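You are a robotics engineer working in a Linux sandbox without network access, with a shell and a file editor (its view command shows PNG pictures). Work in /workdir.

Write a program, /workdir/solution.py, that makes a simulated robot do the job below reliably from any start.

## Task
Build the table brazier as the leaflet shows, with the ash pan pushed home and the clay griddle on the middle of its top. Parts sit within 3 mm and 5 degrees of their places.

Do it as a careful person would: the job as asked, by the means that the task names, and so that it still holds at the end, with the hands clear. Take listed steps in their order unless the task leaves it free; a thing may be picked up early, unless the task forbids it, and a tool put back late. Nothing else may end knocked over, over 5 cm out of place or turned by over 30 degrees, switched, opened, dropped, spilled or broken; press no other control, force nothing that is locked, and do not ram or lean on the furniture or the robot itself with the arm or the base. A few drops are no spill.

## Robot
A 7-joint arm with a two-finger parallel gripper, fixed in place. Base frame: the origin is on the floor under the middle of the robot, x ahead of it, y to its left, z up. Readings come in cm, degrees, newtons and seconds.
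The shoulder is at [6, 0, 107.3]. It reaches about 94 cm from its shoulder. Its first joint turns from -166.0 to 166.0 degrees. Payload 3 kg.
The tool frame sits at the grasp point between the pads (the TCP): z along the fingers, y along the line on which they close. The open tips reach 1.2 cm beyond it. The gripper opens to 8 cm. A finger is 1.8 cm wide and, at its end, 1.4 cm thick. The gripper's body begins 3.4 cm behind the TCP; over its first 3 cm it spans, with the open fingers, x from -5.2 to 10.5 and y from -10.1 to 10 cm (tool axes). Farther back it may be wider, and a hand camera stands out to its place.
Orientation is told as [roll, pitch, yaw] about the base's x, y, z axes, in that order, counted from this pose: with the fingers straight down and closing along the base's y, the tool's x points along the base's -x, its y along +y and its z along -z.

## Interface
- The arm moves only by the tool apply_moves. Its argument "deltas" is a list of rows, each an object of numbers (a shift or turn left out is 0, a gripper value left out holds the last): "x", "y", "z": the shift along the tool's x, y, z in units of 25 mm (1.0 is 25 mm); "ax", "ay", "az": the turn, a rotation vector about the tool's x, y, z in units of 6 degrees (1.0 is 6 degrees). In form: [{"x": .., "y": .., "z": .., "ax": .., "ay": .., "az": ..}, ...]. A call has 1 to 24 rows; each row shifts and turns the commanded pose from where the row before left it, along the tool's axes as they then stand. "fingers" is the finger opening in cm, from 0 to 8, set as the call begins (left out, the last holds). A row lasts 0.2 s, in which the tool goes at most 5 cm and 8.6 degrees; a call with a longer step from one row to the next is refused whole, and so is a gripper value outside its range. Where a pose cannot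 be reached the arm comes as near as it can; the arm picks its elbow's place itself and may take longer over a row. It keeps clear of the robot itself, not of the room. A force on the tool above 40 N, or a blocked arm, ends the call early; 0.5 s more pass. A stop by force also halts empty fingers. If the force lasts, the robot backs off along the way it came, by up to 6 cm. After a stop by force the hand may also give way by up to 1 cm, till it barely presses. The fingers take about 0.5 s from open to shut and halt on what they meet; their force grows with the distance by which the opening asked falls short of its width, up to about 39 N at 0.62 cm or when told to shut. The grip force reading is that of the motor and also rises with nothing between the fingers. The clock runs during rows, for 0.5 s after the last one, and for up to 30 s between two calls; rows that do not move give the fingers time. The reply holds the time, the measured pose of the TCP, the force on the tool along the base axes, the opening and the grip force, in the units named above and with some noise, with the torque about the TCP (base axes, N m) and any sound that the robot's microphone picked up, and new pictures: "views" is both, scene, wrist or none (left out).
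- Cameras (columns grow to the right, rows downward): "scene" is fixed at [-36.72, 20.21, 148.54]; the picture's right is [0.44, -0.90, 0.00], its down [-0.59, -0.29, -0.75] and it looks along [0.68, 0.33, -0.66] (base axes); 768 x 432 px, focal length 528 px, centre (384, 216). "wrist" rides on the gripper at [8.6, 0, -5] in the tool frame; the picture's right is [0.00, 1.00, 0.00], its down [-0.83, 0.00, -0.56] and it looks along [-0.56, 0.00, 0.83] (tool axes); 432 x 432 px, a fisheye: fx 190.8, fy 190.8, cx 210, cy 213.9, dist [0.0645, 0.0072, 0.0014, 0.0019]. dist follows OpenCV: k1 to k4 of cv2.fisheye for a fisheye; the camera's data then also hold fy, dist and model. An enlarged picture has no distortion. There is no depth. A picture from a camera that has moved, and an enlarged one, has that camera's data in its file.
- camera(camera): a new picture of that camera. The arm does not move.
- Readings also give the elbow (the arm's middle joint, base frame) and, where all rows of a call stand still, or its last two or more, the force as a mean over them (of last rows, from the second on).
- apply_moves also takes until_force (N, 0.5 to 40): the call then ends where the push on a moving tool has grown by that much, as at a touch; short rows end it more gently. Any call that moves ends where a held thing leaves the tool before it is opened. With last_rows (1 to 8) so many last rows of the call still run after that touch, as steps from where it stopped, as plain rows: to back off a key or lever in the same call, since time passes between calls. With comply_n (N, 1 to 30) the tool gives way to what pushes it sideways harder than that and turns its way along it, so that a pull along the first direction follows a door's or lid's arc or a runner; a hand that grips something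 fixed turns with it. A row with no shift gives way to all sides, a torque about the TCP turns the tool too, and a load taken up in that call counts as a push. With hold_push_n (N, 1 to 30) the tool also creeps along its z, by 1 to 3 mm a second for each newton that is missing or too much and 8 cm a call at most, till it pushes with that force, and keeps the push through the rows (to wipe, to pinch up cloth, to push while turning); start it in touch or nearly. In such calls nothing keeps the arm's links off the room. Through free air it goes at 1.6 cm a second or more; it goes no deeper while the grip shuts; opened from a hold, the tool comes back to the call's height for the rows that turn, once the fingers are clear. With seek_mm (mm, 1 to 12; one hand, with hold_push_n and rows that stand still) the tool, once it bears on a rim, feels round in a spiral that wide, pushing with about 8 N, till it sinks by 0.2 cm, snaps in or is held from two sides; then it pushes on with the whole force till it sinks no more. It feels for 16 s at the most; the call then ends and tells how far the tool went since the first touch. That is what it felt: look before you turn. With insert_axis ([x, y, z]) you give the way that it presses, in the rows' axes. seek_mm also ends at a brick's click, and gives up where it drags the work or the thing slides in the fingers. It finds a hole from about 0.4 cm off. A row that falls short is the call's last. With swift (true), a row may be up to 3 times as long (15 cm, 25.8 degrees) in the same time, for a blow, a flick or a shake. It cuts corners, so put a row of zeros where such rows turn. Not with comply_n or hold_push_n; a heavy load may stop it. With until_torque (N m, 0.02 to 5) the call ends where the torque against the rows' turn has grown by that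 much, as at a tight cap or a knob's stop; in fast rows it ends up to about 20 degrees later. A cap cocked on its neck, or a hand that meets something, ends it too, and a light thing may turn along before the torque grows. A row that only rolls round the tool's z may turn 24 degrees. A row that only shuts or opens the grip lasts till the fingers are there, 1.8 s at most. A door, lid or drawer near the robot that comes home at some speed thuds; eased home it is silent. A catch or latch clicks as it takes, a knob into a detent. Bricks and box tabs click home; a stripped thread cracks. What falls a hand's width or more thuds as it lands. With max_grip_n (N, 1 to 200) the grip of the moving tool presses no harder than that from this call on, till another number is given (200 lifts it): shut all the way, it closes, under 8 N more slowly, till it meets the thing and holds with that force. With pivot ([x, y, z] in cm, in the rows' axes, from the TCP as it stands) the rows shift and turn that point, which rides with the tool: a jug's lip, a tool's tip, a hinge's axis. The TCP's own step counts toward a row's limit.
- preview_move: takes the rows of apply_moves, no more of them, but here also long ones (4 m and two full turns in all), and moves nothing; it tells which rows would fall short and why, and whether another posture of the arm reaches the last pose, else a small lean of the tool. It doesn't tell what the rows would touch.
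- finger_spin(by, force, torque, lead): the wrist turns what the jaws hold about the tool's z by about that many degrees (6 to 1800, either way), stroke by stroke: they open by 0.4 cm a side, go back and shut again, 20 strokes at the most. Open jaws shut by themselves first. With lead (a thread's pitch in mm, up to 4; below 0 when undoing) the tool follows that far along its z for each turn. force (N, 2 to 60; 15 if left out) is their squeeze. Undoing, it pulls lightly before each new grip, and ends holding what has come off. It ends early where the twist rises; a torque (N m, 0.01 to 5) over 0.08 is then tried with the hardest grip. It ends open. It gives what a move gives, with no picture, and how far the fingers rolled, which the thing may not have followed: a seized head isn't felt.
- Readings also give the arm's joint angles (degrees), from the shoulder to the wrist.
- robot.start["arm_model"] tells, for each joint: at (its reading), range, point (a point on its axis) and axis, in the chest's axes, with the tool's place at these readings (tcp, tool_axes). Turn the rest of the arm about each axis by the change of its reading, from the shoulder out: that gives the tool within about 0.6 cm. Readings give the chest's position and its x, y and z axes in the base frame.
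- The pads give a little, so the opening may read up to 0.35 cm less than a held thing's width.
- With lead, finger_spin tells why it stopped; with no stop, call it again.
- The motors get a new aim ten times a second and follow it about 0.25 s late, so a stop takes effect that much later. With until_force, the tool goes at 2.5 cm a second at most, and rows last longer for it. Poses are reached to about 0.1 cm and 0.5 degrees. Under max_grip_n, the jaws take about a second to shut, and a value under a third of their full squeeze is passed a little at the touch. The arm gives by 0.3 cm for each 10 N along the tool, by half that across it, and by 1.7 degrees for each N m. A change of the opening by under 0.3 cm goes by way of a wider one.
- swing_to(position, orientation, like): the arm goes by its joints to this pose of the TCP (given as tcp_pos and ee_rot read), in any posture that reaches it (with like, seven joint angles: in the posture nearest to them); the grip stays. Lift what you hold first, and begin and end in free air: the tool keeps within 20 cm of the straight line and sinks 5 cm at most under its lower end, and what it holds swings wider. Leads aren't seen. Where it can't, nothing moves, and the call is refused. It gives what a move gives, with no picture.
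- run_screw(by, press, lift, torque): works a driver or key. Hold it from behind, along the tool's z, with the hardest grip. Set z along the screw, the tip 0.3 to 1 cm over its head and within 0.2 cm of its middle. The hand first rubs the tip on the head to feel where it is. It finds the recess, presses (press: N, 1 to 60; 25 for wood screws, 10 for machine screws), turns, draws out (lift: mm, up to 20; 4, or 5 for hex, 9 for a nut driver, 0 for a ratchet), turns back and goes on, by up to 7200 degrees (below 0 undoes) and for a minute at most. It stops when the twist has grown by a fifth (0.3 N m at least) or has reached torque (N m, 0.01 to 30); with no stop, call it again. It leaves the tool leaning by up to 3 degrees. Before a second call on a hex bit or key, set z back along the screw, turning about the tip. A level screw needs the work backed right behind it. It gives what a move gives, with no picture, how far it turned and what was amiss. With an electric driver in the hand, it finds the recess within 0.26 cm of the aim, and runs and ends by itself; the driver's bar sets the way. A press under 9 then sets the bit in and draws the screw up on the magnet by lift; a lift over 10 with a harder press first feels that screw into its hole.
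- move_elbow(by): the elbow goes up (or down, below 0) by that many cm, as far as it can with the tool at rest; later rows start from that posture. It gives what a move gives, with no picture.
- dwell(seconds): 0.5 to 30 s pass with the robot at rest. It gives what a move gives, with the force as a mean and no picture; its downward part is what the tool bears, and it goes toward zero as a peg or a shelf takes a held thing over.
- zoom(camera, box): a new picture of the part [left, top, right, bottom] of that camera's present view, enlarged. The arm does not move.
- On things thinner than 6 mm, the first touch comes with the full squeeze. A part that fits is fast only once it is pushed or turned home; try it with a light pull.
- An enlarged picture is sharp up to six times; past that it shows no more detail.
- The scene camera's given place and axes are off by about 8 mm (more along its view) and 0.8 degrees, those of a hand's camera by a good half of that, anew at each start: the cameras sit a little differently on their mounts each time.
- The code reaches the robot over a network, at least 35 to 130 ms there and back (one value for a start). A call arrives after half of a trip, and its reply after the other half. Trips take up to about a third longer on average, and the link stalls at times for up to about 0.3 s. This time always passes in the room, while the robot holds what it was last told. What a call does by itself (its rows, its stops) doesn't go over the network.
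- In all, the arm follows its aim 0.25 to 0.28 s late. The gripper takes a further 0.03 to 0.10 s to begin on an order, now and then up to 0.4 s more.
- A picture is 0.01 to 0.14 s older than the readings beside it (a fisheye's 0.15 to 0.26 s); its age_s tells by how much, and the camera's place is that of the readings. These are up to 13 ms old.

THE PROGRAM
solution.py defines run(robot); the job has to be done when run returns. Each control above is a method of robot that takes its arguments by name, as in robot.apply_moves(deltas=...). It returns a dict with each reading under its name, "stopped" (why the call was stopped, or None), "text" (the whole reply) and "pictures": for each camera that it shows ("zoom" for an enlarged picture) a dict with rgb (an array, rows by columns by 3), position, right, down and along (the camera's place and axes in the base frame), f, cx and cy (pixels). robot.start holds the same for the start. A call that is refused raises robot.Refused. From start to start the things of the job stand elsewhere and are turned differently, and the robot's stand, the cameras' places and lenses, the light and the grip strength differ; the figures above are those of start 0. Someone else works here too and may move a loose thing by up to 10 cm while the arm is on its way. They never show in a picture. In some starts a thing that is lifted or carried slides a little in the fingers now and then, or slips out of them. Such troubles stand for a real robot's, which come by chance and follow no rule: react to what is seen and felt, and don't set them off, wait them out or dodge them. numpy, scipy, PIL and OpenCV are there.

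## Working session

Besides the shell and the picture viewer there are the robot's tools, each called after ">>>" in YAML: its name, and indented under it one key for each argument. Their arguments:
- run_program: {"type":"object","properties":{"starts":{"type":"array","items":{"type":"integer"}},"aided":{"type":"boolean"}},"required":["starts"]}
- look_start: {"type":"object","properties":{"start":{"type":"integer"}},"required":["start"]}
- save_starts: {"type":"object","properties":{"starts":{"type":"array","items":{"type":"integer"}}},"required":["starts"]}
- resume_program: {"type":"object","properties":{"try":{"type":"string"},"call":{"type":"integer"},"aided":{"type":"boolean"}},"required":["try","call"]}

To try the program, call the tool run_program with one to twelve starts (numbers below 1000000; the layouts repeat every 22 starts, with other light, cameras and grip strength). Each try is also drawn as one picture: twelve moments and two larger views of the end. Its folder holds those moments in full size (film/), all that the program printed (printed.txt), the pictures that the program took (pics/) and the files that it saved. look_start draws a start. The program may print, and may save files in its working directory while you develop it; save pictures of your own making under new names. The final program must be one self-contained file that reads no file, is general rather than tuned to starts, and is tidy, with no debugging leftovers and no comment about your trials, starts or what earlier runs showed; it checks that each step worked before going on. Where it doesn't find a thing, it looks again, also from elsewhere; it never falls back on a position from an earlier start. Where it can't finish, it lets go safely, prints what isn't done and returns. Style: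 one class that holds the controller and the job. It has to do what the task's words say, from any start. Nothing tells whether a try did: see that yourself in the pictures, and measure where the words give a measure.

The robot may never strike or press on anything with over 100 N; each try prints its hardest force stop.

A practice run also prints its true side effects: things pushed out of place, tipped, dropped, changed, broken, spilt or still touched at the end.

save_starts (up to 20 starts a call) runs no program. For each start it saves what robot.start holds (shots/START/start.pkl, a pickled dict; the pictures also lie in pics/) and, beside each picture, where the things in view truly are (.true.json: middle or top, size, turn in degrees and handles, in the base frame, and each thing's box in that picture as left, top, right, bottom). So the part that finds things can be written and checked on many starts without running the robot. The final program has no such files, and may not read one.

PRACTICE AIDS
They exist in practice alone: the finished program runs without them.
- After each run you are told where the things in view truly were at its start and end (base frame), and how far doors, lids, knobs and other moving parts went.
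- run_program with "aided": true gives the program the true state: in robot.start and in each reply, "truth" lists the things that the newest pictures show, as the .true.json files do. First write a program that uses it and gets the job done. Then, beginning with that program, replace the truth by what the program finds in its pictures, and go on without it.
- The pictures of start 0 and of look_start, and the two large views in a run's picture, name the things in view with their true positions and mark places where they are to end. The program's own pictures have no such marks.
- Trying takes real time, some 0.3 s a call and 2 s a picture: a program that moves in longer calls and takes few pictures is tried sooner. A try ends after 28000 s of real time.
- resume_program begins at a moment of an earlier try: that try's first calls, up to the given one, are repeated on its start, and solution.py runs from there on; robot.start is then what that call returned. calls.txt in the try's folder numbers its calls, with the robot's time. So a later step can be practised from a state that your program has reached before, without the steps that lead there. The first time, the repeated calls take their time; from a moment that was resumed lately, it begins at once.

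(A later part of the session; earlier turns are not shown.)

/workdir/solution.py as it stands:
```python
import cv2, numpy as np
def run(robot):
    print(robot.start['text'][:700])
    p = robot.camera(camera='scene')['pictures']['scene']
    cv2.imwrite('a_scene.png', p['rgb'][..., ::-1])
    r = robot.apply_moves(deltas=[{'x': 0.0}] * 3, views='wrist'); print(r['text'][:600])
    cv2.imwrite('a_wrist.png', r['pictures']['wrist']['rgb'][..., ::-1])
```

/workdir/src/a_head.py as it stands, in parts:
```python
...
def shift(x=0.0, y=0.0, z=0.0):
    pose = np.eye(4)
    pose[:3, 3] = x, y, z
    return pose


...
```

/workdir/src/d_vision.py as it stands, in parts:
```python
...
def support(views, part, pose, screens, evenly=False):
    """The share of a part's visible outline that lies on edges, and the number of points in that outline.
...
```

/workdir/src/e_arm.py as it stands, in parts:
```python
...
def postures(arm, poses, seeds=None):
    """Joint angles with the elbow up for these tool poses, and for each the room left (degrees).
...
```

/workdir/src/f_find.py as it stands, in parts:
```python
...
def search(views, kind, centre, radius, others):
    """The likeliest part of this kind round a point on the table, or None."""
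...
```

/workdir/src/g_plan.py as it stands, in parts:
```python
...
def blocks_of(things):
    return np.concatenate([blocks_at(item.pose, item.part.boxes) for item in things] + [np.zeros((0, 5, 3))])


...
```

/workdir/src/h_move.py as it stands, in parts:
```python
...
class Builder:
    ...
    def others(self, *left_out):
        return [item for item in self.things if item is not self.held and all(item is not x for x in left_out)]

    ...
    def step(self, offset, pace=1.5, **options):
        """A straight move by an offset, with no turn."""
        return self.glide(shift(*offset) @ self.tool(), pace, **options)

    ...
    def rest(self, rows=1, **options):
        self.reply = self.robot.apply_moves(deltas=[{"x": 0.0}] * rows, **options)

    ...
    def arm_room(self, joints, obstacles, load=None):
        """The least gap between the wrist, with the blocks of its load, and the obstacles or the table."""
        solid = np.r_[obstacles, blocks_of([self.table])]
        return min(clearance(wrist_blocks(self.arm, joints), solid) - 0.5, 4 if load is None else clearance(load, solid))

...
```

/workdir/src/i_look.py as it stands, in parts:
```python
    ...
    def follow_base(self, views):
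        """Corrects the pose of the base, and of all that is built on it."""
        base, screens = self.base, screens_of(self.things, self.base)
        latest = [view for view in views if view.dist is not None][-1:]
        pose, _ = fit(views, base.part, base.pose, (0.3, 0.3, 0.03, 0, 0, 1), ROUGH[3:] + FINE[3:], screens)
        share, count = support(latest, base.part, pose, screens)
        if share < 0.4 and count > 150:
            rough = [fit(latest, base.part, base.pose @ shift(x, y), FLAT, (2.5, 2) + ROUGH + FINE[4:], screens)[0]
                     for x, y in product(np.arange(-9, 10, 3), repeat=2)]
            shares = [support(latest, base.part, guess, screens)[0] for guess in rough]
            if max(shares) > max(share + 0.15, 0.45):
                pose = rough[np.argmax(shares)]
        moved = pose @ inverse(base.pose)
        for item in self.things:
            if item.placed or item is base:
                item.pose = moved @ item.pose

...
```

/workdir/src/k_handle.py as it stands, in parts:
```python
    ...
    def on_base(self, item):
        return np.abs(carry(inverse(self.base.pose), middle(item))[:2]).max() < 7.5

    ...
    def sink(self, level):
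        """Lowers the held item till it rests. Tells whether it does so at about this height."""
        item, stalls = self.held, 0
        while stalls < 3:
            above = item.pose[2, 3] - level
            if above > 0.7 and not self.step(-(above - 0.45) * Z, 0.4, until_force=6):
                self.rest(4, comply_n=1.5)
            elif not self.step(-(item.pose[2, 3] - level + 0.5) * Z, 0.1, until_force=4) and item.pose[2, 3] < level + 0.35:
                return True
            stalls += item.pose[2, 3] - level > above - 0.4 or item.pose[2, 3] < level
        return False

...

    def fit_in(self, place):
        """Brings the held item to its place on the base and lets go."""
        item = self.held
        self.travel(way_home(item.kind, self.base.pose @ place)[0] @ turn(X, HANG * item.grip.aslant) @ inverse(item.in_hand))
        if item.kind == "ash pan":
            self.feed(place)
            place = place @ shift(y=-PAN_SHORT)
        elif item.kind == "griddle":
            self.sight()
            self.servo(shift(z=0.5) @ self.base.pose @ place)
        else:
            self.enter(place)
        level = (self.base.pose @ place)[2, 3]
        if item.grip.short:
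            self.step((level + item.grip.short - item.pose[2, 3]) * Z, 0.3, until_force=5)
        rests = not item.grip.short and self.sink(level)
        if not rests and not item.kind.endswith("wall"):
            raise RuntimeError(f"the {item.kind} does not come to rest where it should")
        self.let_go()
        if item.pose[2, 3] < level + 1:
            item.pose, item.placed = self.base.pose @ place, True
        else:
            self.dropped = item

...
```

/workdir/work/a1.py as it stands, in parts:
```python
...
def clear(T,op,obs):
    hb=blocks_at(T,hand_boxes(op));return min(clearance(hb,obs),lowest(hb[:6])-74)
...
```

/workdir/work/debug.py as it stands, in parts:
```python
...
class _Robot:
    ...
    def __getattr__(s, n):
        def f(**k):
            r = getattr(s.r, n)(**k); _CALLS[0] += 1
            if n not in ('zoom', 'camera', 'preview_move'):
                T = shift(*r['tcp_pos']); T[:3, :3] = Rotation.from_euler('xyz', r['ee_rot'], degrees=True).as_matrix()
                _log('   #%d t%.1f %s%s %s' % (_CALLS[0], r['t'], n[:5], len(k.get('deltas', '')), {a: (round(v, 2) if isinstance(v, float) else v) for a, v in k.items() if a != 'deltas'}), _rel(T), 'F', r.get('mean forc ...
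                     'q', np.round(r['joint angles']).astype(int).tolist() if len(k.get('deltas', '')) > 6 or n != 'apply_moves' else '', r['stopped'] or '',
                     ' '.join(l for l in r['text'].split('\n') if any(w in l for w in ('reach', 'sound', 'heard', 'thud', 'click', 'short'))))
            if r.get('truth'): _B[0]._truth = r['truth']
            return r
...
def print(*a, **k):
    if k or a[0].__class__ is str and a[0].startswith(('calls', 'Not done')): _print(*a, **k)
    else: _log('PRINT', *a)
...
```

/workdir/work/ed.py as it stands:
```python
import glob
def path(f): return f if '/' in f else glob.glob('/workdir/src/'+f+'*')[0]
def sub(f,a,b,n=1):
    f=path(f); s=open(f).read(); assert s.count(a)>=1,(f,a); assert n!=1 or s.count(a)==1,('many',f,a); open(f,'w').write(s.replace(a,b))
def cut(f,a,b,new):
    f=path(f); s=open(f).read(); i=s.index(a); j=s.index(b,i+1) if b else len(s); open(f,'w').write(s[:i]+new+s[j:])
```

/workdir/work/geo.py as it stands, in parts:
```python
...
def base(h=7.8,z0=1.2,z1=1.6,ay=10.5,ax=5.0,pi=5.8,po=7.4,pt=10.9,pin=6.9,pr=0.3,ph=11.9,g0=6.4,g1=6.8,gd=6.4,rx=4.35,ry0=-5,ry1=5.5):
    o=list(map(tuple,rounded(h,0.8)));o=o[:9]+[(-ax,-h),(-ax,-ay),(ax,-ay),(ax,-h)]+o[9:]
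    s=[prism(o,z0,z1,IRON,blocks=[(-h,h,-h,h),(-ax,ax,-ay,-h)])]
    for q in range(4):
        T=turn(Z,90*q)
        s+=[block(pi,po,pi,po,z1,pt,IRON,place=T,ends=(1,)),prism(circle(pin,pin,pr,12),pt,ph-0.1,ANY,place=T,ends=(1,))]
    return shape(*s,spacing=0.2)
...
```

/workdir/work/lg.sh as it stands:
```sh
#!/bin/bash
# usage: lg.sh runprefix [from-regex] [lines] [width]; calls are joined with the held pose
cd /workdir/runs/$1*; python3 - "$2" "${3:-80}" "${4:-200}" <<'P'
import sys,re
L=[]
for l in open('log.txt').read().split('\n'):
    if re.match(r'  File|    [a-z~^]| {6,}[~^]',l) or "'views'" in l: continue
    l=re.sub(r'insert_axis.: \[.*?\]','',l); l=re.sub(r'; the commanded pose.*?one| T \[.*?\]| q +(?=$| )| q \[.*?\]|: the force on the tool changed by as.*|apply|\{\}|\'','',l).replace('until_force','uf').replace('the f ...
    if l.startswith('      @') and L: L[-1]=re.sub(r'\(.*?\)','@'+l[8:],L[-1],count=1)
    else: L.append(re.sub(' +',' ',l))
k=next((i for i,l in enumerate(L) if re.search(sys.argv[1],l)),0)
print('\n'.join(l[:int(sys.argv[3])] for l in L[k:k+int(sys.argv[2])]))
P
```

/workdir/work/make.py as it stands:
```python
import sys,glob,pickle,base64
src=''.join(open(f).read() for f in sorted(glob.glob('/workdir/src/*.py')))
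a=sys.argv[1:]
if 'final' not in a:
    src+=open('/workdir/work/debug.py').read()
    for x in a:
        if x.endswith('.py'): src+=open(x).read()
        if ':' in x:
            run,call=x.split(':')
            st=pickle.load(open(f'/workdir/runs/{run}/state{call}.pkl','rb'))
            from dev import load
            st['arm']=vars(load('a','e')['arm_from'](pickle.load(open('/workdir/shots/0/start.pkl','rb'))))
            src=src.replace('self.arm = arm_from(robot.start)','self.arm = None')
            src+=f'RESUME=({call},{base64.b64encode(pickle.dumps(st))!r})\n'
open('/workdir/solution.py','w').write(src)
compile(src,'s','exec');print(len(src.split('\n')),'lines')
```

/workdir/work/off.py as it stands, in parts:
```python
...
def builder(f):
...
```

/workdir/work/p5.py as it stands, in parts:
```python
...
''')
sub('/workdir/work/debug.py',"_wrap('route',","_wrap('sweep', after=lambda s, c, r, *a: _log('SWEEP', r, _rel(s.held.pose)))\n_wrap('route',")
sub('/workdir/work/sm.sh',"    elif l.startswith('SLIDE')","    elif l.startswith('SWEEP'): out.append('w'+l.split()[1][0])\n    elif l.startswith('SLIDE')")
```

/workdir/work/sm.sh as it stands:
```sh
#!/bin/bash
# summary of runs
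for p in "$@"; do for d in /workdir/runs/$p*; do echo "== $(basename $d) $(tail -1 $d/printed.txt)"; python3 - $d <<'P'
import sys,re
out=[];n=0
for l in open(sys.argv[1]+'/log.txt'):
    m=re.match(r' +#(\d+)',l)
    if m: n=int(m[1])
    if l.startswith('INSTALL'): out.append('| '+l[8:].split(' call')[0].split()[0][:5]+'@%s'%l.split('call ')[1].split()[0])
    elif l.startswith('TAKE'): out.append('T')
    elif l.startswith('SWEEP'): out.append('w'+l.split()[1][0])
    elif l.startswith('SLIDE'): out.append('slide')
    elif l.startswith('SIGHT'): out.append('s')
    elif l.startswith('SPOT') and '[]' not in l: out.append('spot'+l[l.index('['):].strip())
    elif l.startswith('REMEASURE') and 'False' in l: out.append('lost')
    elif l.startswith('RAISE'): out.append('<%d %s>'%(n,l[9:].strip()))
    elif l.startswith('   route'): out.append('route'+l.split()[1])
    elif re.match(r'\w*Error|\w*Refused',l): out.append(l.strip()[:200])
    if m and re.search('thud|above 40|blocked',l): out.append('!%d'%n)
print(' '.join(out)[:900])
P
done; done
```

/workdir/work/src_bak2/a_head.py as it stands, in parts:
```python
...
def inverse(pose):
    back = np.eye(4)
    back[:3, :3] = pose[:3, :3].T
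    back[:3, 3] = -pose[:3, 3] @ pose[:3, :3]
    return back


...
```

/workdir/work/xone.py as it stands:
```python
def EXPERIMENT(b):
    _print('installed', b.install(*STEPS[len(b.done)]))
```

View /workdir/work/v.png

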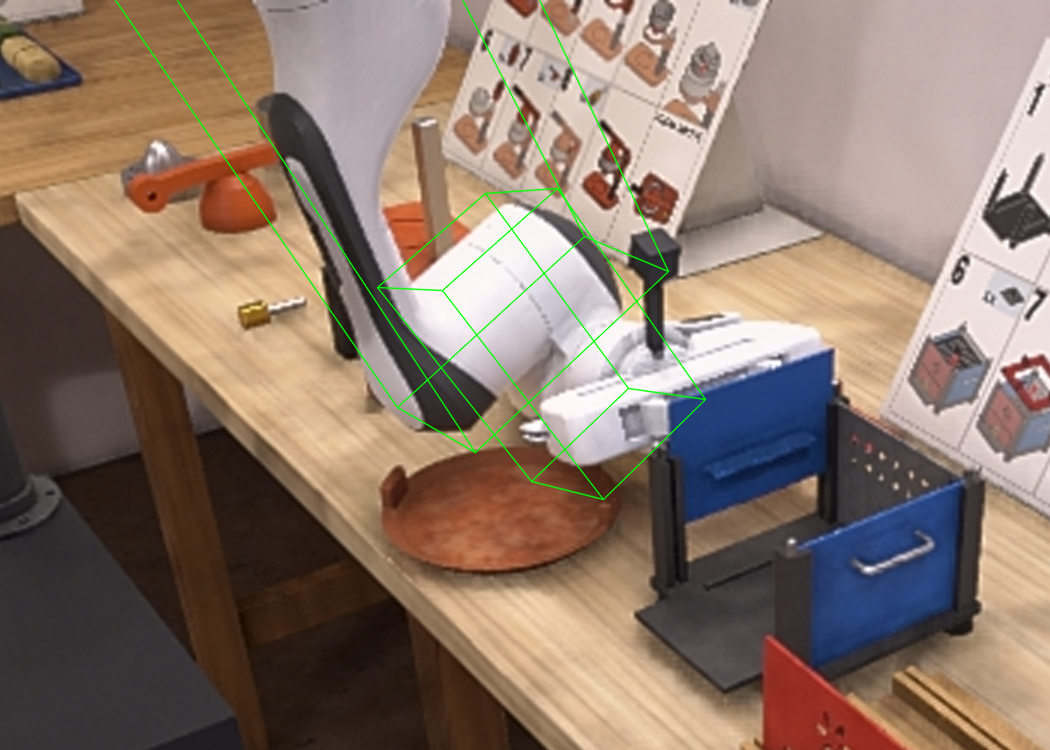

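```bash
cd /workdir/work; ./lg.sh 079_start549 'TAKE handle wall .*open 6.8' 95 165 | grep -v "BASE\|move_0"
```

```text
TAKE handle wall (-0.00 1.70 7.08 | -0.0 60.0 90.0) open 6.800000000000001 scoop 46 short 0.0
 #96 t205.5 7 {fingers: 6.8} (10.67 11.55 8.34 | -0.3 0.8 14.3) F [-0.7, -1.3, -0.9] w 6.78 0.1 
REMEASURE handle wall True (17.09 13.30 2.41 | 104.7 0.1 -75.9) change (0.00 -0.01 0.00 | -0.4 -0.0 -0.1) d015_re_handle_wall
 #99 t208.5 3 {uf: 6} (10.81 11.81 4.84 | 0.2 1.0 14.2) F [-0.1, -0.4, 0.0] w 6.78 0.0
 #100 t210.5 7 {uf: 5} (10.66 11.44 2.39 | 0.2 1.1 14.2) F [0.5, 0.4, -0.3] w 6.78 0.0 
 #101 t212.5 4 {fingers: 0.0} (10.65 11.44 2.40 | 0.2 1.1 14.2) F [-0.1, -0.27, 0.18] w 5.24 38.7
 #102 t215.4 12 {uf: 15} (10.92 11.71 6.10 | -0.1 12.4 13.9) F [-0.4, 0.2, -2.5] w 5.23 39.1 
 #103 t217.4 7 {uf: 15} @(15.07 12.73 3.03 | 47.4 -0.1 -76.1) F [0.0, -0.2, -3.0] w 5.23 38.7 
 #104 t218.6 3 (11.02 11.68 9.10 | -0.1 12.4 13.9) F [0.09, -0.12, -2.25] w 5.23 38.9
SIGHT handle wall base (0.00 0.00 0.00 | 0.0 0.0 -0.0) item (17.30 13.34 6.66 | 84.1 -0.6 -75.9) from grip (0.39 0.00 0.10 | 0.7 -36.6 -0.5) [0.77/142] d016_sight_ha
 #106 t226.2 24 (-1.68 -3.65 21.92 | -0.9 52.9 113.0) F [0.1, -0.5, -2.1] w 5.23 38.8 
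 #107 t229.8 15 (-6.86 -0.27 18.88 | -1.3 83.7 178.1) F [0.6, -0.2, -1.7] w 5.23 38.7 
SIGHT handle wall base (-0.10 0.11 -0.01 | 0.0 0.0 -0.8) item (-6.52 -0.37 12.00 | 13.1 0.3 90.2) from grip (0.38 -0.06 0.14 | 0.0 -36.8 -0.5) [0.66/145, 0.75/145, 0
 #111 t238.7 2 {uf: 6} @(-6.68 0.02 11.37 | 13.1 0.3 90.1) F [0.6, -0.4, -2.1] w 5.23 38.6
 #112 t241.0 11 {uf: 3} @(-6.64 0.20 10.91 | 13.1 -0.1 90.1) F [0.1, -0.8, -1.0] w 5.23 38.4 STOP 9
 #113 t242.2 3 {hold_push_n: 2, } (-6.85 0.07 17.84 | -3.9 83.6 176.2) F [-1.4, -2.5, 0.7] w 5.23 39.1
 #114 t243.4 3 {hold_push_n: 2, } (-6.63 0.13 17.83 | -5.7 83.7 174.5) F [-0.2, -0.9, -1.6] w 5.23 38.9
 #115 t244.5 3 {hold_push_n: 2, } (-6.58 0.08 17.82 | -6.4 83.6 173.9) F [-0.9, -0.5, 0.4] w 5.23 39.1
 #116 t245.7 3 {hold_push_n: 2, } (-6.46 0.08 17.81 | -6.4 83.6 173.8) F [-0.6, -0.2, 0.2] w 5.23 38.9
SWEEP False (-6.22 0.25 10.89 | 13.2 -0.2 90.2)
 #117 t246.5 1 @(-6.28 0.26 11.58 | 13.2 0.1 90.1) F [0.1, 0.0, -3.0] w 5.23 39.1
SIGHT handle wall base (-0.02 0.03 -0.01 | 0.0 0.0 -0.4) item (-6.42 0.21 11.61 | 14.4 0.5 90.2) from grip (0.39 -0.12 0.16 | -0.5 -38.1 -0.6) [0.63/145, 0.60/145, 0
 #121 t250.9 2 {uf: 6} @(-6.75 0.03 11.29 | 14.3 0.1 90.2) F [0.0, -0.3, -2.8] w 5.23 38.5
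 #122 t251.7 1 {uf: 6} @(-6.74 0.03 11.29 | 14.2 0.1 90.1) F [0.5, -0.2, -2.5] w 5.23 38.6
 #123 t252.5 1 {uf: 6} @(-6.87 0.02 11.26 | 14.2 0.1 90.1) F [0.3, 0.5, -2.5] w 5.23 38.6
 #124 t253.3 1 {uf: 6} @(-6.78 -0.03 11.34 | 14.2 0.1 90.1) F [-0.2, 0.0, -2.0] w 5.23 38.9
 #125 t255.2 11 {uf: 3} @(-6.67 -0.10 11.00 | 14.3 0.1 90.1) F [-0.6, -0.3, -0.5] w 5.23 39.0 STOP 7
 #126 t256.4 3 {hold_push_n: 2, } (-6.67 -0.31 17.86 | -6.0 83.8 174.6) F [0.3, 2.0, 0.0] w 5.23 39.1
 #127 t257.6 3 {hold_push_n: 2, } (-6.64 -0.32 17.87 | -6.5 83.5 174.0) F [0.2, -1.1, 0.1] w 5.23 38.7
 #128 t258.8 3 {hold_push_n: 2, } (-6.52 -0.31 17.88 | -7.6 83.4 172.9) F [-0.1, 0.1, -0.9] w 5.23 38.6
 #129 t259.9 3 {hold_push_n: 2, } (-6.35 -0.29 17.82 | -8.2 83.5 172.4) F [0.9, 0.4, -1.6] w 5.23 39.2
SWEEP False (-6.29 -0.09 10.91 | 14.6 0.0 90.2)
 #130 t260.7 1 @(-6.32 -0.08 11.72 | 14.7 -0.0 90.1) F [0.9, 0.1, -2.8] w 5.23 38.8
SIGHT handle wall base (-0.01 0.04 -0.01 | -0.0 0.0 -0.2) item (-6.59 -0.14 11.81 | 16.9 0.0 90.4) from grip (0.46 -0.10 0.16 | -0.4 -40.4 -0.8) [0.70/143, 0.70/143,
 #134 t265.2 2 {uf: 6} @(-6.66 -0.07 11.32 | 16.9 0.0 89.9) F [-0.2, 0.0, -1.9] w 5.23 38.7
 #135 t267.6 11 {uf: 3} @(-6.62 -0.00 10.84 | 16.9 0.0 89.8) F [1.0, 1.3, -2.5] w 5.23 38.4 STOP 9
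 #136 t268.7 3 {hold_push_n: 2, } (-6.25 -0.17 17.63 | -9.8 83.4 170.4) F [0.0, 2.9, 2.1] w 5.23 39.0
 #137 t269.9 3 {hold_push_n: 2, } (-6.20 -0.17 17.60 | -10.5 83.2 169.7) F [-0.6, 3.2, -2.4] w 5.23 38.9
 #138 t271.1 3 {hold_push_n: 2, } (-6.04 -0.17 17.58 | -9.2 83.4 170.9) F [0.2, 1.0, -2.6] w 5.23 38.7
 #139 t272.3 3 {hold_push_n: 2, } (-5.87 -0.18 17.54 | -10.0 83.4 170.1) F [0.3, 0.7, 0.6] w 5.23 38.6
SWEEP False (-6.08 0.01 10.70 | 16.9 -0.1 89.8)
 #140 t273.4 12 {uf: 4} (-6.01 -0.18 17.50 | -15.1 85.5 165.1) F [0.2, -1.2, -1.1] w 5.23 39.3 STOP 3
 #141 t274.7 10 {uf: 6} (-6.27 -0.16 17.49 | -52.4 88.7 127.7) F [0.8, -0.6, 0.5] w 5.23 38.4 STOP 3
 #142 t276.8 8 {uf: 8} (-7.14 -0.23 17.27 | -173.7 81.3 6.8) F [-0.2, -1.6, -1.0] w 5.23 38.6 STOP 8
 #143 t277.8 9 {uf: 4} @(-5.44 -0.10 10.52 | 1.4 0.2 90.0) F [0.7, -1.2, -1.7] w 5.23 38.3 STOP 2
 #144 t279.2 4 {hold_push_n: 4, , comply_n: 1.5} (-7.03 -0.29 17.07 | -173.8 80.9 6.8) F [0.0, -2.39, 0.16] w 5.23 38.5
 #145 t280.2 8 {uf: 4} @(-5.39 -0.10 10.40 | 1.4 -0.0 90.1) F [0.3, -3.5, 0.0] w 5.23 39.0 STOP 2
 #146 t281.6 4 {hold_push_n: 4, , comply_n: 1.5} (-7.01 -0.34 17.01 | -173.5 80.9 7.1) F [0.06, -1.99, -0.14] w 5.23 38.6
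 #147 t282.8 8 {uf: 4} @(-5.42 -0.20 10.17 | 1.4 0.1 90.3) F [-0.3, -1.1, -2.6] w 5.23 38.5 STOP 3
 #148 t284.2 4 {hold_push_n: 4, , comply_n: 1.5} (-7.06 -0.32 16.74 | -175.2 80.4 5.0) F [-0.52, -0.6, 2.03] w 5.24 38.6
 #149 t285.1 1 @(-5.39 -0.33 11.21 | 1.1 0.1 89.3) F [-0.4, -0.4, -2.7] w 5.24 38.3
SIGHT handle wall base (0.00 -0.00 -0.00 | -0.0 -0.0 0.0) item (-6.40 -0.28 11.14 | 9.8 0.1 89.6) from grip (0.57 -0.13 0.29 | -0.1 -49.0 -0.9) [0.74/143, 0.62/143, 
 #153 t289.9 3 {uf: 6} @(-6.74 0.29 11.50 | 12.9 -0.1 89.8) F [-0.5, -2.9, -1.9] w 5.24 38.7
 #154 t290.7 1 {uf: 6} @(-6.71 0.28 11.43 | 12.8 -0.3 89.9) F [-0.1, -4.4, 2.4] w 5.24 38.3
 #155 t291.5 1 {uf: 6} @(-6.71 0.23 11.32 | 12.8 -0.3 89.8) F [0.4, -4.0, 1.7] w 5.24 38.6
 #156 t292.3 1 {uf: 6} @(-6.72 0.20 11.25 | 12.7 -0.3 89.7) F [0.5, -6.0, 2.6] w 5.24 38.3
 #157 t293.1 1 {uf: 6} @(-6.82 0.19 11.29 | 13.1 0.2 89.8) F [1.5, -7.1, 3.2] w 5.24 38.4
 #158 t294.7 10 {uf: 3} @(-7.01 0.39 10.95 | 13.4 -0.1 90.1) F [0.4, 1.3, 0.5] w 5.24 38.1 STOP 5
 #159 t295.9 3 {hold_push_n: 2, } (-7.23 0.15 17.63 | -169.8 84.3 10.6) F [0.6, 0.1, -0.6] w 5.24 38.3
 #160 t297.1 3 {hold_push_n: 2, } (-7.09 0.24 17.64 | -170.0 84.3 10.4) F [-0.1, 0.0, -0.9] w 5.24 38.0
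 #161 t298.3 3 {hold_push_n: 2, } (-7.01 0.16 17.60 | -169.6 84.3 10.7) F [-1.4, 0.7, -0.8] w 5.24 38.1
 #162 t299.5 3 {hold_push_n: 2, } (-6.87 0.18 17.66 | -172.6 84.4 7.8) F [0.0, -0.3, -1.6] w 5.24 37.9
SWEEP False (-6.65 0.38 10.98 | 13.5 0.2 90.2)
 #163 t300.2 1 @(-6.66 0.40 11.81 | 13.5 0.2 90.2) F [0.1, 0.1, -2.2] w 5.24 38.2
SIGHT handle wall base (0.00 -0.00 0.00 | 0.0 0.0 -0.0) item (-6.51 0.44 11.79 | 12.4 -0.2 89.9) from grip (0.58 -0.15 0.28 | -0.7 -48.0 -0.2) [0.50/144, 0.40/144, 0
 #167 t304.9 3 {uf: 6} @(-6.77 -0.25 11.28 | 12.8 0.2 90.5) F [-0.6, 1.0, -3.0] w 5.24 38.2
 #168 t305.7 1 {uf: 6} @(-6.80 -0.22 11.24 | 13.2 -0.1 89.9) F [0.0, 0.5, -2.5] w 5.24 38.4
 #169 t307.9 10 {uf: 3} @(-6.68 -0.19 10.91 | 13.1 -0.2 89.9) F [-0.3, 1.0, 0.0] w 5.24 38.2 STOP 8
 #170 t309.1 3 {hold_push_n: 2, } (-6.90 -0.51 17.63 | -172.4 85.2 8.0) F [0.5, 0.0, -2.7] w 5.24 38.4
 #171 t310.2 3 {hold_push_n: 2, } (-6.85 -0.45 17.46 | -172.2 85.2 8.2) F [0.7, 0.8, -2.5] w 5.24 38.3
 #172 t311.4 3 {hold_push_n: 2, } (-6.75 -0.51 17.28 | -172.0 85.2 8.3) F [-0.1, -0.4, -2.0] w 5.24 38.5
SWEEP True (-6.47 -0.29 10.58 | 13.2 -0.1 89.9)
 #173 t312.4 2 {uf: 3} @(-6.44 -0.28 10.49 | 13.1 -0.1 90.0) F [0.6, -0.3, -2.5] w 5.24 38.3
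 #174 t314.7 9 {uf: 4} (-7.89 -0.52 16.86 | -177.5 73.9 2.9) F [0.8, 1.9, -2.3] w 5.24 38.2 STOP 9
 #175 t315.9 3 {uf: 6} (-8.15 -0.47 16.42 | -178.0 71.5 2.5) F [0.0, 2.1, -3.1] w 5.24 38.5
 #176 t317.5 5 {uf: 4} @(-6.21 -0.23 9.26 | -0.5 -0.1 90.0) F [-0.4, 0.3, -2.2] w 5.24 38.1
 #177 t320.1 18 {uf: 6} @(-6.21 -0.11 6.06 | -0.5 -0.0 90.0) F [-0.6, 0.0, -2.1] w 5.24 37.8 STOP 10
 #178 t321.5 4 {comply_n: 1.5} (-8.08 -0.33 12.46 | -178.3 71.4 2.2) F [-2.91, -1.49, -1.07] w 5.24 38.3
 #179 t322.8 10 {uf: 6} @(-6.22 -0.04 5.66 | -0.6 -0.1 89.8) F [-0.8, -5.7, -0.7] w 5.24 38.0 STOP 4: the arm was blocked (hand on something outside) 
 #180 t324.1 4 {comply_n: 1.5} (-8.10 -0.26 12.09 | -178.1 71.4 2.2) F [-0.71, -5.67, -0.85] w 5.24 38.4
 #181 t325.1 9 {uf: 6} @(-6.23 -0.02 5.62 | -0.5 -0.3 89.8) F [-1.4, -4.4, -0.9] w 5.24 37.7 STOP 2: the arm was blocked (hand on something outside) 
 #182 t326.5 4 {comply_n: 1.5} (-8.10 -0.25 12.06 | -177.6 71.5 2.7) F [-1.79, -3.49, -1.25] w 5.24 38.1
 #183 t327.5 9 {uf: 6} @(-6.24 0.02 5.61 | -0.5 -0.3 89.7) F [-0.5, -5.6, -1.6] w 5.24 38.0 STOP 2: the arm was blocked 
 #184 t328.9 4 {comply_n: 1.5} (-8.11 -0.21 12.05 | -177.5 71.5 2.6) F [-0.4, -5.39, -1.53] w 5.24 38.6
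 #185 t330.0 9 {uf: 6} @(-6.20 0.03 5.57 | -0.5 -0.3 89.6) F [-1.9, -4.4, -1.2] w 5.24 38.5 STOP 3: the arm was blocked (hand on something outside) 
 #186 t331.4 4 {comply_n: 1.5} (-8.07 -0.20 12.01 | -177.6 71.5 2.5) F [0.02, -4.78, -1.72] w 5.24 38.2
 #187 t333.1 3 {fingers: 6.8} (-8.07 -0.22 12.00 | -177.6 71.5 2.6) F [-0.04, 0.12, -0.11] w 6.81 0.1
 #188 t334.2 5 {uf: 10} (-8.32 -0.14 12.04 | -176.8 71.4 3.1) F [0.8, -0.6, 0.6] w 6.81 0.1 STOP 2: the arm was blocked 
AGAIN call 188
 #189 t339.0 20 (-5.31 4.02 23.26 | -0.0 20.1 75.1) F [0.8, 0.1, 0.1] w 6.81 0.0 
```

```bash
cd /workdir/runs; python3 - <<'P'
import glob,re,numpy as np
R=[]
for f in sorted(glob.glob('0[4-7]*/log.txt')):
    t=open(f).read()
    if 'INSTALL griddle' not in t: continue
    t=t[t.index('INSTALL griddle'):]
    m=re.search(r'BASE \((\S+) (\S+) \S+ \| \S+ \S+ (\S+)\) (\S+)/(\d+)\nSIGHT griddle',t)
    if not m: continue
    u=t[m.end():]
    s=re.search(r'@ \((\S+) (\S+) (\S+) [^\n]*\n[^\n]*fingers',u)
    n=re.search(r'BASE \((\S+) (\S+) .*\nREMEASURE griddle True \((\S+) (\S+) (\S+)',u)
    if n and s and abs(float(n[5])-13.1)<.3: R.append([float(x) for x in m.groups()+n.groups()[:4]+s.groups()[:2]])
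R=np.array(R); R=R[np.hypot(R[:,7],R[:,8])<1]; print(len(R))
for k,n in ((0,'x'),(1,'y')):
    sh,back,off,rel=R[:,k],R[:,5+k],R[:,7+k],R[:,9+k]
    print(n,'shift mean %.3f sd %.3f | off mean %.3f sd %.3f | off-shift sd %.3f mean %.3f| corr %.2f corr(back) %.2f | rel sd %.3f corr %.2f'%(sh.mean(),sh.std(),off.mean(),off.std(),(off-sh).std(),(off-sh).mean(),np.corrcoef(sh,off)[0,1],np.corrcoef(sh,back)[0,1],rel.std(),np.corrcoef(rel,off)[0,1]))
print(np.sort(np.hypot(R[:,7],R[:,8]))[-12:].round(2))
P
```

```text
70
x shift mean -0.036 sd 0.072 | off mean 0.002 sd 0.063 | off-shift sd 0.094 mean 0.038| corr 0.03 corr(back) -0.37 | rel sd 0.050 corr 0.71
y shift mean -0.002 sd 0.063 | off mean 0.005 sd 0.078 | off-shift sd 0.092 mean 0.007| corr 0.16 corr(back) -0.56 | rel sd 0.060 corr 0.76
[0.14 0.14 0.14 0.14 0.15 0.15 0.16 0.17 0.18 0.19 0.2  0.22]
```

```bash
cd /workdir/work; cat > e31.py <<'E'
from ed import *
sub('i','''            shares = [support(latest, base.part, guess, screens)[0] for guess in rough]
            if max(shares) > max(share + 0.15, 0.45):
                pose = rough[np.argmax(shares)]
''','''            shares, counts = np.transpose([support(latest, base.part, guess, screens) for guess in rough])
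            shares *= counts > max(150, count / 2)
            pose = rough[np.argmax(shares)] if shares.max() > max(share + 0.15, 0.45) else base.pose
''')
sub('k','''    def fit_in(self, place):''','''    def release_height(self, goal):
        """How far above its place the held wall has to be let go, for the hand and the wrist to keep clear."""
        item, obstacles = self.held, blocks_of(self.others())
        heights = np.arange(item.grip.short, 7.7, 0.5)
        joints, _ = postures(self.arm, [shift(z=height) @ goal @ inverse(item.in_hand) for height in heights], self.joints())
        return next((height for height, angles in zip(heights, joints) if self.arm_room(angles, obstacles) > -1), heights[-1])

    def fit_in(self, place):''')
sub('k','''        if item.grip.short:
            self.step((level + item.grip.short - item.pose[2, 3]) * Z, 0.3, until_force=5)
        rests = not item.grip.short and self.sink(level)
        if not rests and not item.kind.endswith("wall"):
            raise''','''        short = self.release_height(self.base.pose @ place) if item.kind.endswith("wall") else 0
        if short:
            self.step((level + short - item.pose[2, 3]) * Z, 0.3, until_force=5)
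        elif not self.sink(level) and not item.kind.endswith("wall"):
            raise''')
sub('k','''            if above > 0.7 and not self.step(-(above - 0.45) * Z, 0.4, until_force=6):
                self.rest(4, comply_n=1.5)
''','''            if above > 0.7 and not self.step(-(above - 0.45) * Z, 0.4, until_force=6):
                if "blocked" in self.reply["stopped"]:
                    break
                self.rest(4, comply_n=1.5)
''')
sub('/workdir/work/debug.py',"'click', 'short')","'click', 'short', 'leant')")
E
python3 e31.py; sed -i "s/thud|above 40|blocked/thud|at 40|blocked|leant/" sm.sh; grep -n "def support" -A14 ../src/d_vision.py; cat > t6.py <<'E'
from off import *
# release heights at the last sighting of each wall
for f in sorted(glob.glob('/workdir/runs/0[5-7]9*/d*sight*wall.pkl')):
    b,views=builder(f); it=b.held
    if not b.on_base(it): continue
    place=min(WALL_PLACES.values(),key=lambda p:np.linalg.norm((b.base.pose@p-it.pose)[:2,3]))
    goal=min([b.base.pose@place@t for t in SYMMETRY[it.kind]],key=lambda g:gap(g,it.pose)[1])
    h=b.release_height(goal)
    if h: print(f[14:],'short %.1f'%it.grip.short,'-> %.1f'%h, 'in hand',rel(it.in_hand@it.grip.carried))
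E
python3 t6.py
```

```text
136:def support(views, part, pose, screens, evenly=False):
137-    """The share of a part's visible outline that lies on edges, and the number of points in that outline.
138-
139-    With `evenly`, the small solids of the part count for about as much as the large ones.
140-    """
141-    found = [m for m in (match(view, view.camera, part, pose, screens, 0.1) for view in views) if m]
142-    if not found:
143-        return 0.0, 0
144-    hits = np.concatenate([(m.clear > 0.12) & (np.abs(m.offsets) < np.maximum(1.1, 0.06 * m.scale)) for m in found])
145-    owners = np.concatenate([part.owners[m.index] for m in found])
146-    return float(np.average(hits, weights=1 / (np.bincount(owners)[owners] + 25) if evenly else None)), len(hits)
147-
148-
149-def fit(views, part, pose, freedom, reaches, screens, pivot=None, lens_freedom=None):
150-    """Moves a part until its outline lies on the edges in the views.
059_start503/d014_sight_handle_wall.pkl short 0.0 -> 3.0 in hand (0.55 -0.04 0.10 | 0.4 -40.1 -0.9)
059_start504/d011_sight_handle_wall.pkl short 0.0 -> 3.5 in hand (0.36 0.02 0.20 | 0.5 -34.0 -0.1)
059_start507/d022_sight_handle_wall.pkl short 0.0 -> 1.5 in hand (0.17 -0.00 0.81 | 0.1 -39.0 -0.8)
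059_start507/d023_sight_handle_wall.pkl short 0.0 -> 3.0 in hand (0.21 -0.02 0.82 | -0.1 -43.2 -0.9)
069_start537/d017_sight_handle_wall.pkl short 0.0 -> 1.5 in hand (0.38 -0.05 0.09 | -0.6 -31.3 0.7)
069_start547/d014_sight_handle_wall.pkl short 0.0 -> 1.0 in hand (0.67 -0.01 0.31 | 0.7 -36.0 -1.2)
079_start549/d017_sight_handle_wall.pkl short 0.0 -> 1.0 in hand (0.38 -0.06 0.14 | 0.0 -36.8 -0.5)
079_start549/d018_sight_handle_wall.pkl short 0.0 -> 1.5 in hand (0.39 -0.12 0.16 | -0.5 -38.1 -0.6)
079_start549/d019_sight_handle_wall.pkl short 0.0 -> 3.0 in hand (0.46 -0.10 0.16 | -0.4 -40.4 -0.8)
079_start549/d020_sight_handle_wall.pkl short 0.0 -> 6.5 in hand (0.57 -0.13 0.29 | -0.1 -49.0 -0.9)
079_start549/d021_sight_handle_wall.pkl short 0.0 -> 6.0 in hand (0.58 -0.15 0.28 | -0.7 -48.0 -0.2)
```

```bash
cd /workdir/work; python3 make.py 079_start549:78 xone.py
```

```text
2327 lines
```

>>> resume_program:
  try: "079_start549"
  call: 78

```text
start 549: the program ran to its end; ended at 319 s after 71 calls; force stops 0; side effects: none; picture: runs/081_start549/film.png
truly, at the start (base frame, cm): pierced wall middle [46.0, 46.4, 79.3], turned -2.0 degrees; handle wall middle [47.3, 49.5, 79.3], turned 178.0 degrees; handle wall middle [40.7, 65.5, 75.5], turned -77.0 degrees; draught wall middle [45.9, 43.1, 79.3], turned -2.0 degrees; ash pan middle [64.5, 47.9, 75.7], turned -147.0 degrees; fire grate middle [56.0, 66.6, 75.5], turned 85.0 degrees; pot frame middle [6.6, 67.5, 75.0], turned 0.0 degrees; clay griddle middle [6.1, 45.3, 75.5], turned 44.0 degrees; brazier base middle [28.5, 54.1, 79.9], turned 0.0 degrees; wall rack middle [46.1, 49.2, 75.1], turned -2.0 degrees
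truly, at the end (base frame, cm): pierced wall middle [28.4, 62.2, 80.3], turned 0.0 degrees; handle wall middle [35.2, 55.6, 80.3], turned -90.0 degrees; handle wall middle [21.7, 55.5, 80.3], turned 90.0 degrees; draught wall middle [46.0, 43.4, 79.3], turned -1.0 degrees; ash pan middle [64.5, 47.9, 75.7], turned -147.0 degrees; fire grate middle [56.0, 66.6, 75.5], turned 85.0 degrees; pot frame middle [6.6, 67.5, 75.0], turned 0.0 degrees; clay griddle middle [6.1, 45.3, 75.5], turned 44.0 degrees; brazier base middle [28.5, 54.2, 79.9], turned 0.0 degrees; wall rack middle [46.1, 49.2, 75.1], turned -1.0 degrees; brazier leaflet middle [31.5, 85.4, 87.3], turned 0.0 degrees; ring bracket middle [-16.1, 57.6, 75.7], turned 4.0 degrees
installed True
calls 149 t 318.6 real 106 cpu 35
```

```bash
cd /workdir/work; python3 make.py 079_start548:80 xone.py
```

```text
2327 lines
```

>>> resume_program:
  try: "079_start548"
  call: 80

```text
start 548: the program ran to its end; ended at 282 s after 54 calls; force stops 0; side effects: none; picture: runs/082_start548/film.png
truly, at the start (base frame, cm): pierced wall middle [48.3, 26.9, 79.3], turned -40.0 degrees; handle wall middle [57.8, 36.3, 75.8], turned -34.0 degrees; handle wall middle [45.7, 60.5, 75.5], turned -42.0 degrees; draught wall middle [46.1, 24.3, 79.3], turned -40.0 degrees; ash pan middle [71.6, 23.3, 75.7], turned -63.0 degrees; fire grate middle [80.1, 41.6, 75.5], turned 47.0 degrees; pot frame middle [31.1, 71.1, 75.0], turned -45.0 degrees; clay griddle middle [14.5, 60.7, 75.5], turned 39.0 degrees; wall rack middle [50.1, 29.0, 75.1], turned -40.0 degrees; brazier base middle [37.2, 46.4, 79.9], turned -45.0 degrees
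truly, at the end (base frame, cm): pierced wall middle [42.9, 52.0, 80.3], turned -45.0 degrees; handle wall middle [43.0, 42.7, 80.3], turned -135.0 degrees; handle wall middle [33.3, 52.2, 80.3], turned 45.0 degrees; draught wall middle [46.1, 24.3, 79.3], turned -40.0 degrees; ash pan middle [71.6, 23.3, 75.7], turned -63.0 degrees; fire grate middle [80.1, 41.6, 75.5], turned 47.0 degrees; pot frame middle [31.1, 71.1, 75.0], turned -45.0 degrees; clay griddle middle [14.5, 60.7, 75.5], turned 39.0 degrees; brazier base middle [37.3, 46.4, 79.9], turned -45.0 degrees; brazier leaflet middle [61.4, 66.4, 87.3], turned -45.0 degrees; wall rack middle [50.1, 29.0, 75.1], turned -40.0 degrees; ring bracket middle [8.1, 80.4, 75.7], turned -41.0 degrees; hinge fork middle [1.3, 73.0, 76.8], turned -45.0 degrees
installed True
calls 134 t 282.4 real 75 cpu 13
```

```bash
cd /workdir/work; ./sm.sh 081 082
```

```text
== 081_start549 calls 149 t 318.6 real 106 cpu 35
| handl@79 slide slide T s s wT
== 082_start548 calls 134 t 282.4 real 75 cpu 13
| handl@81 slide T s s
```

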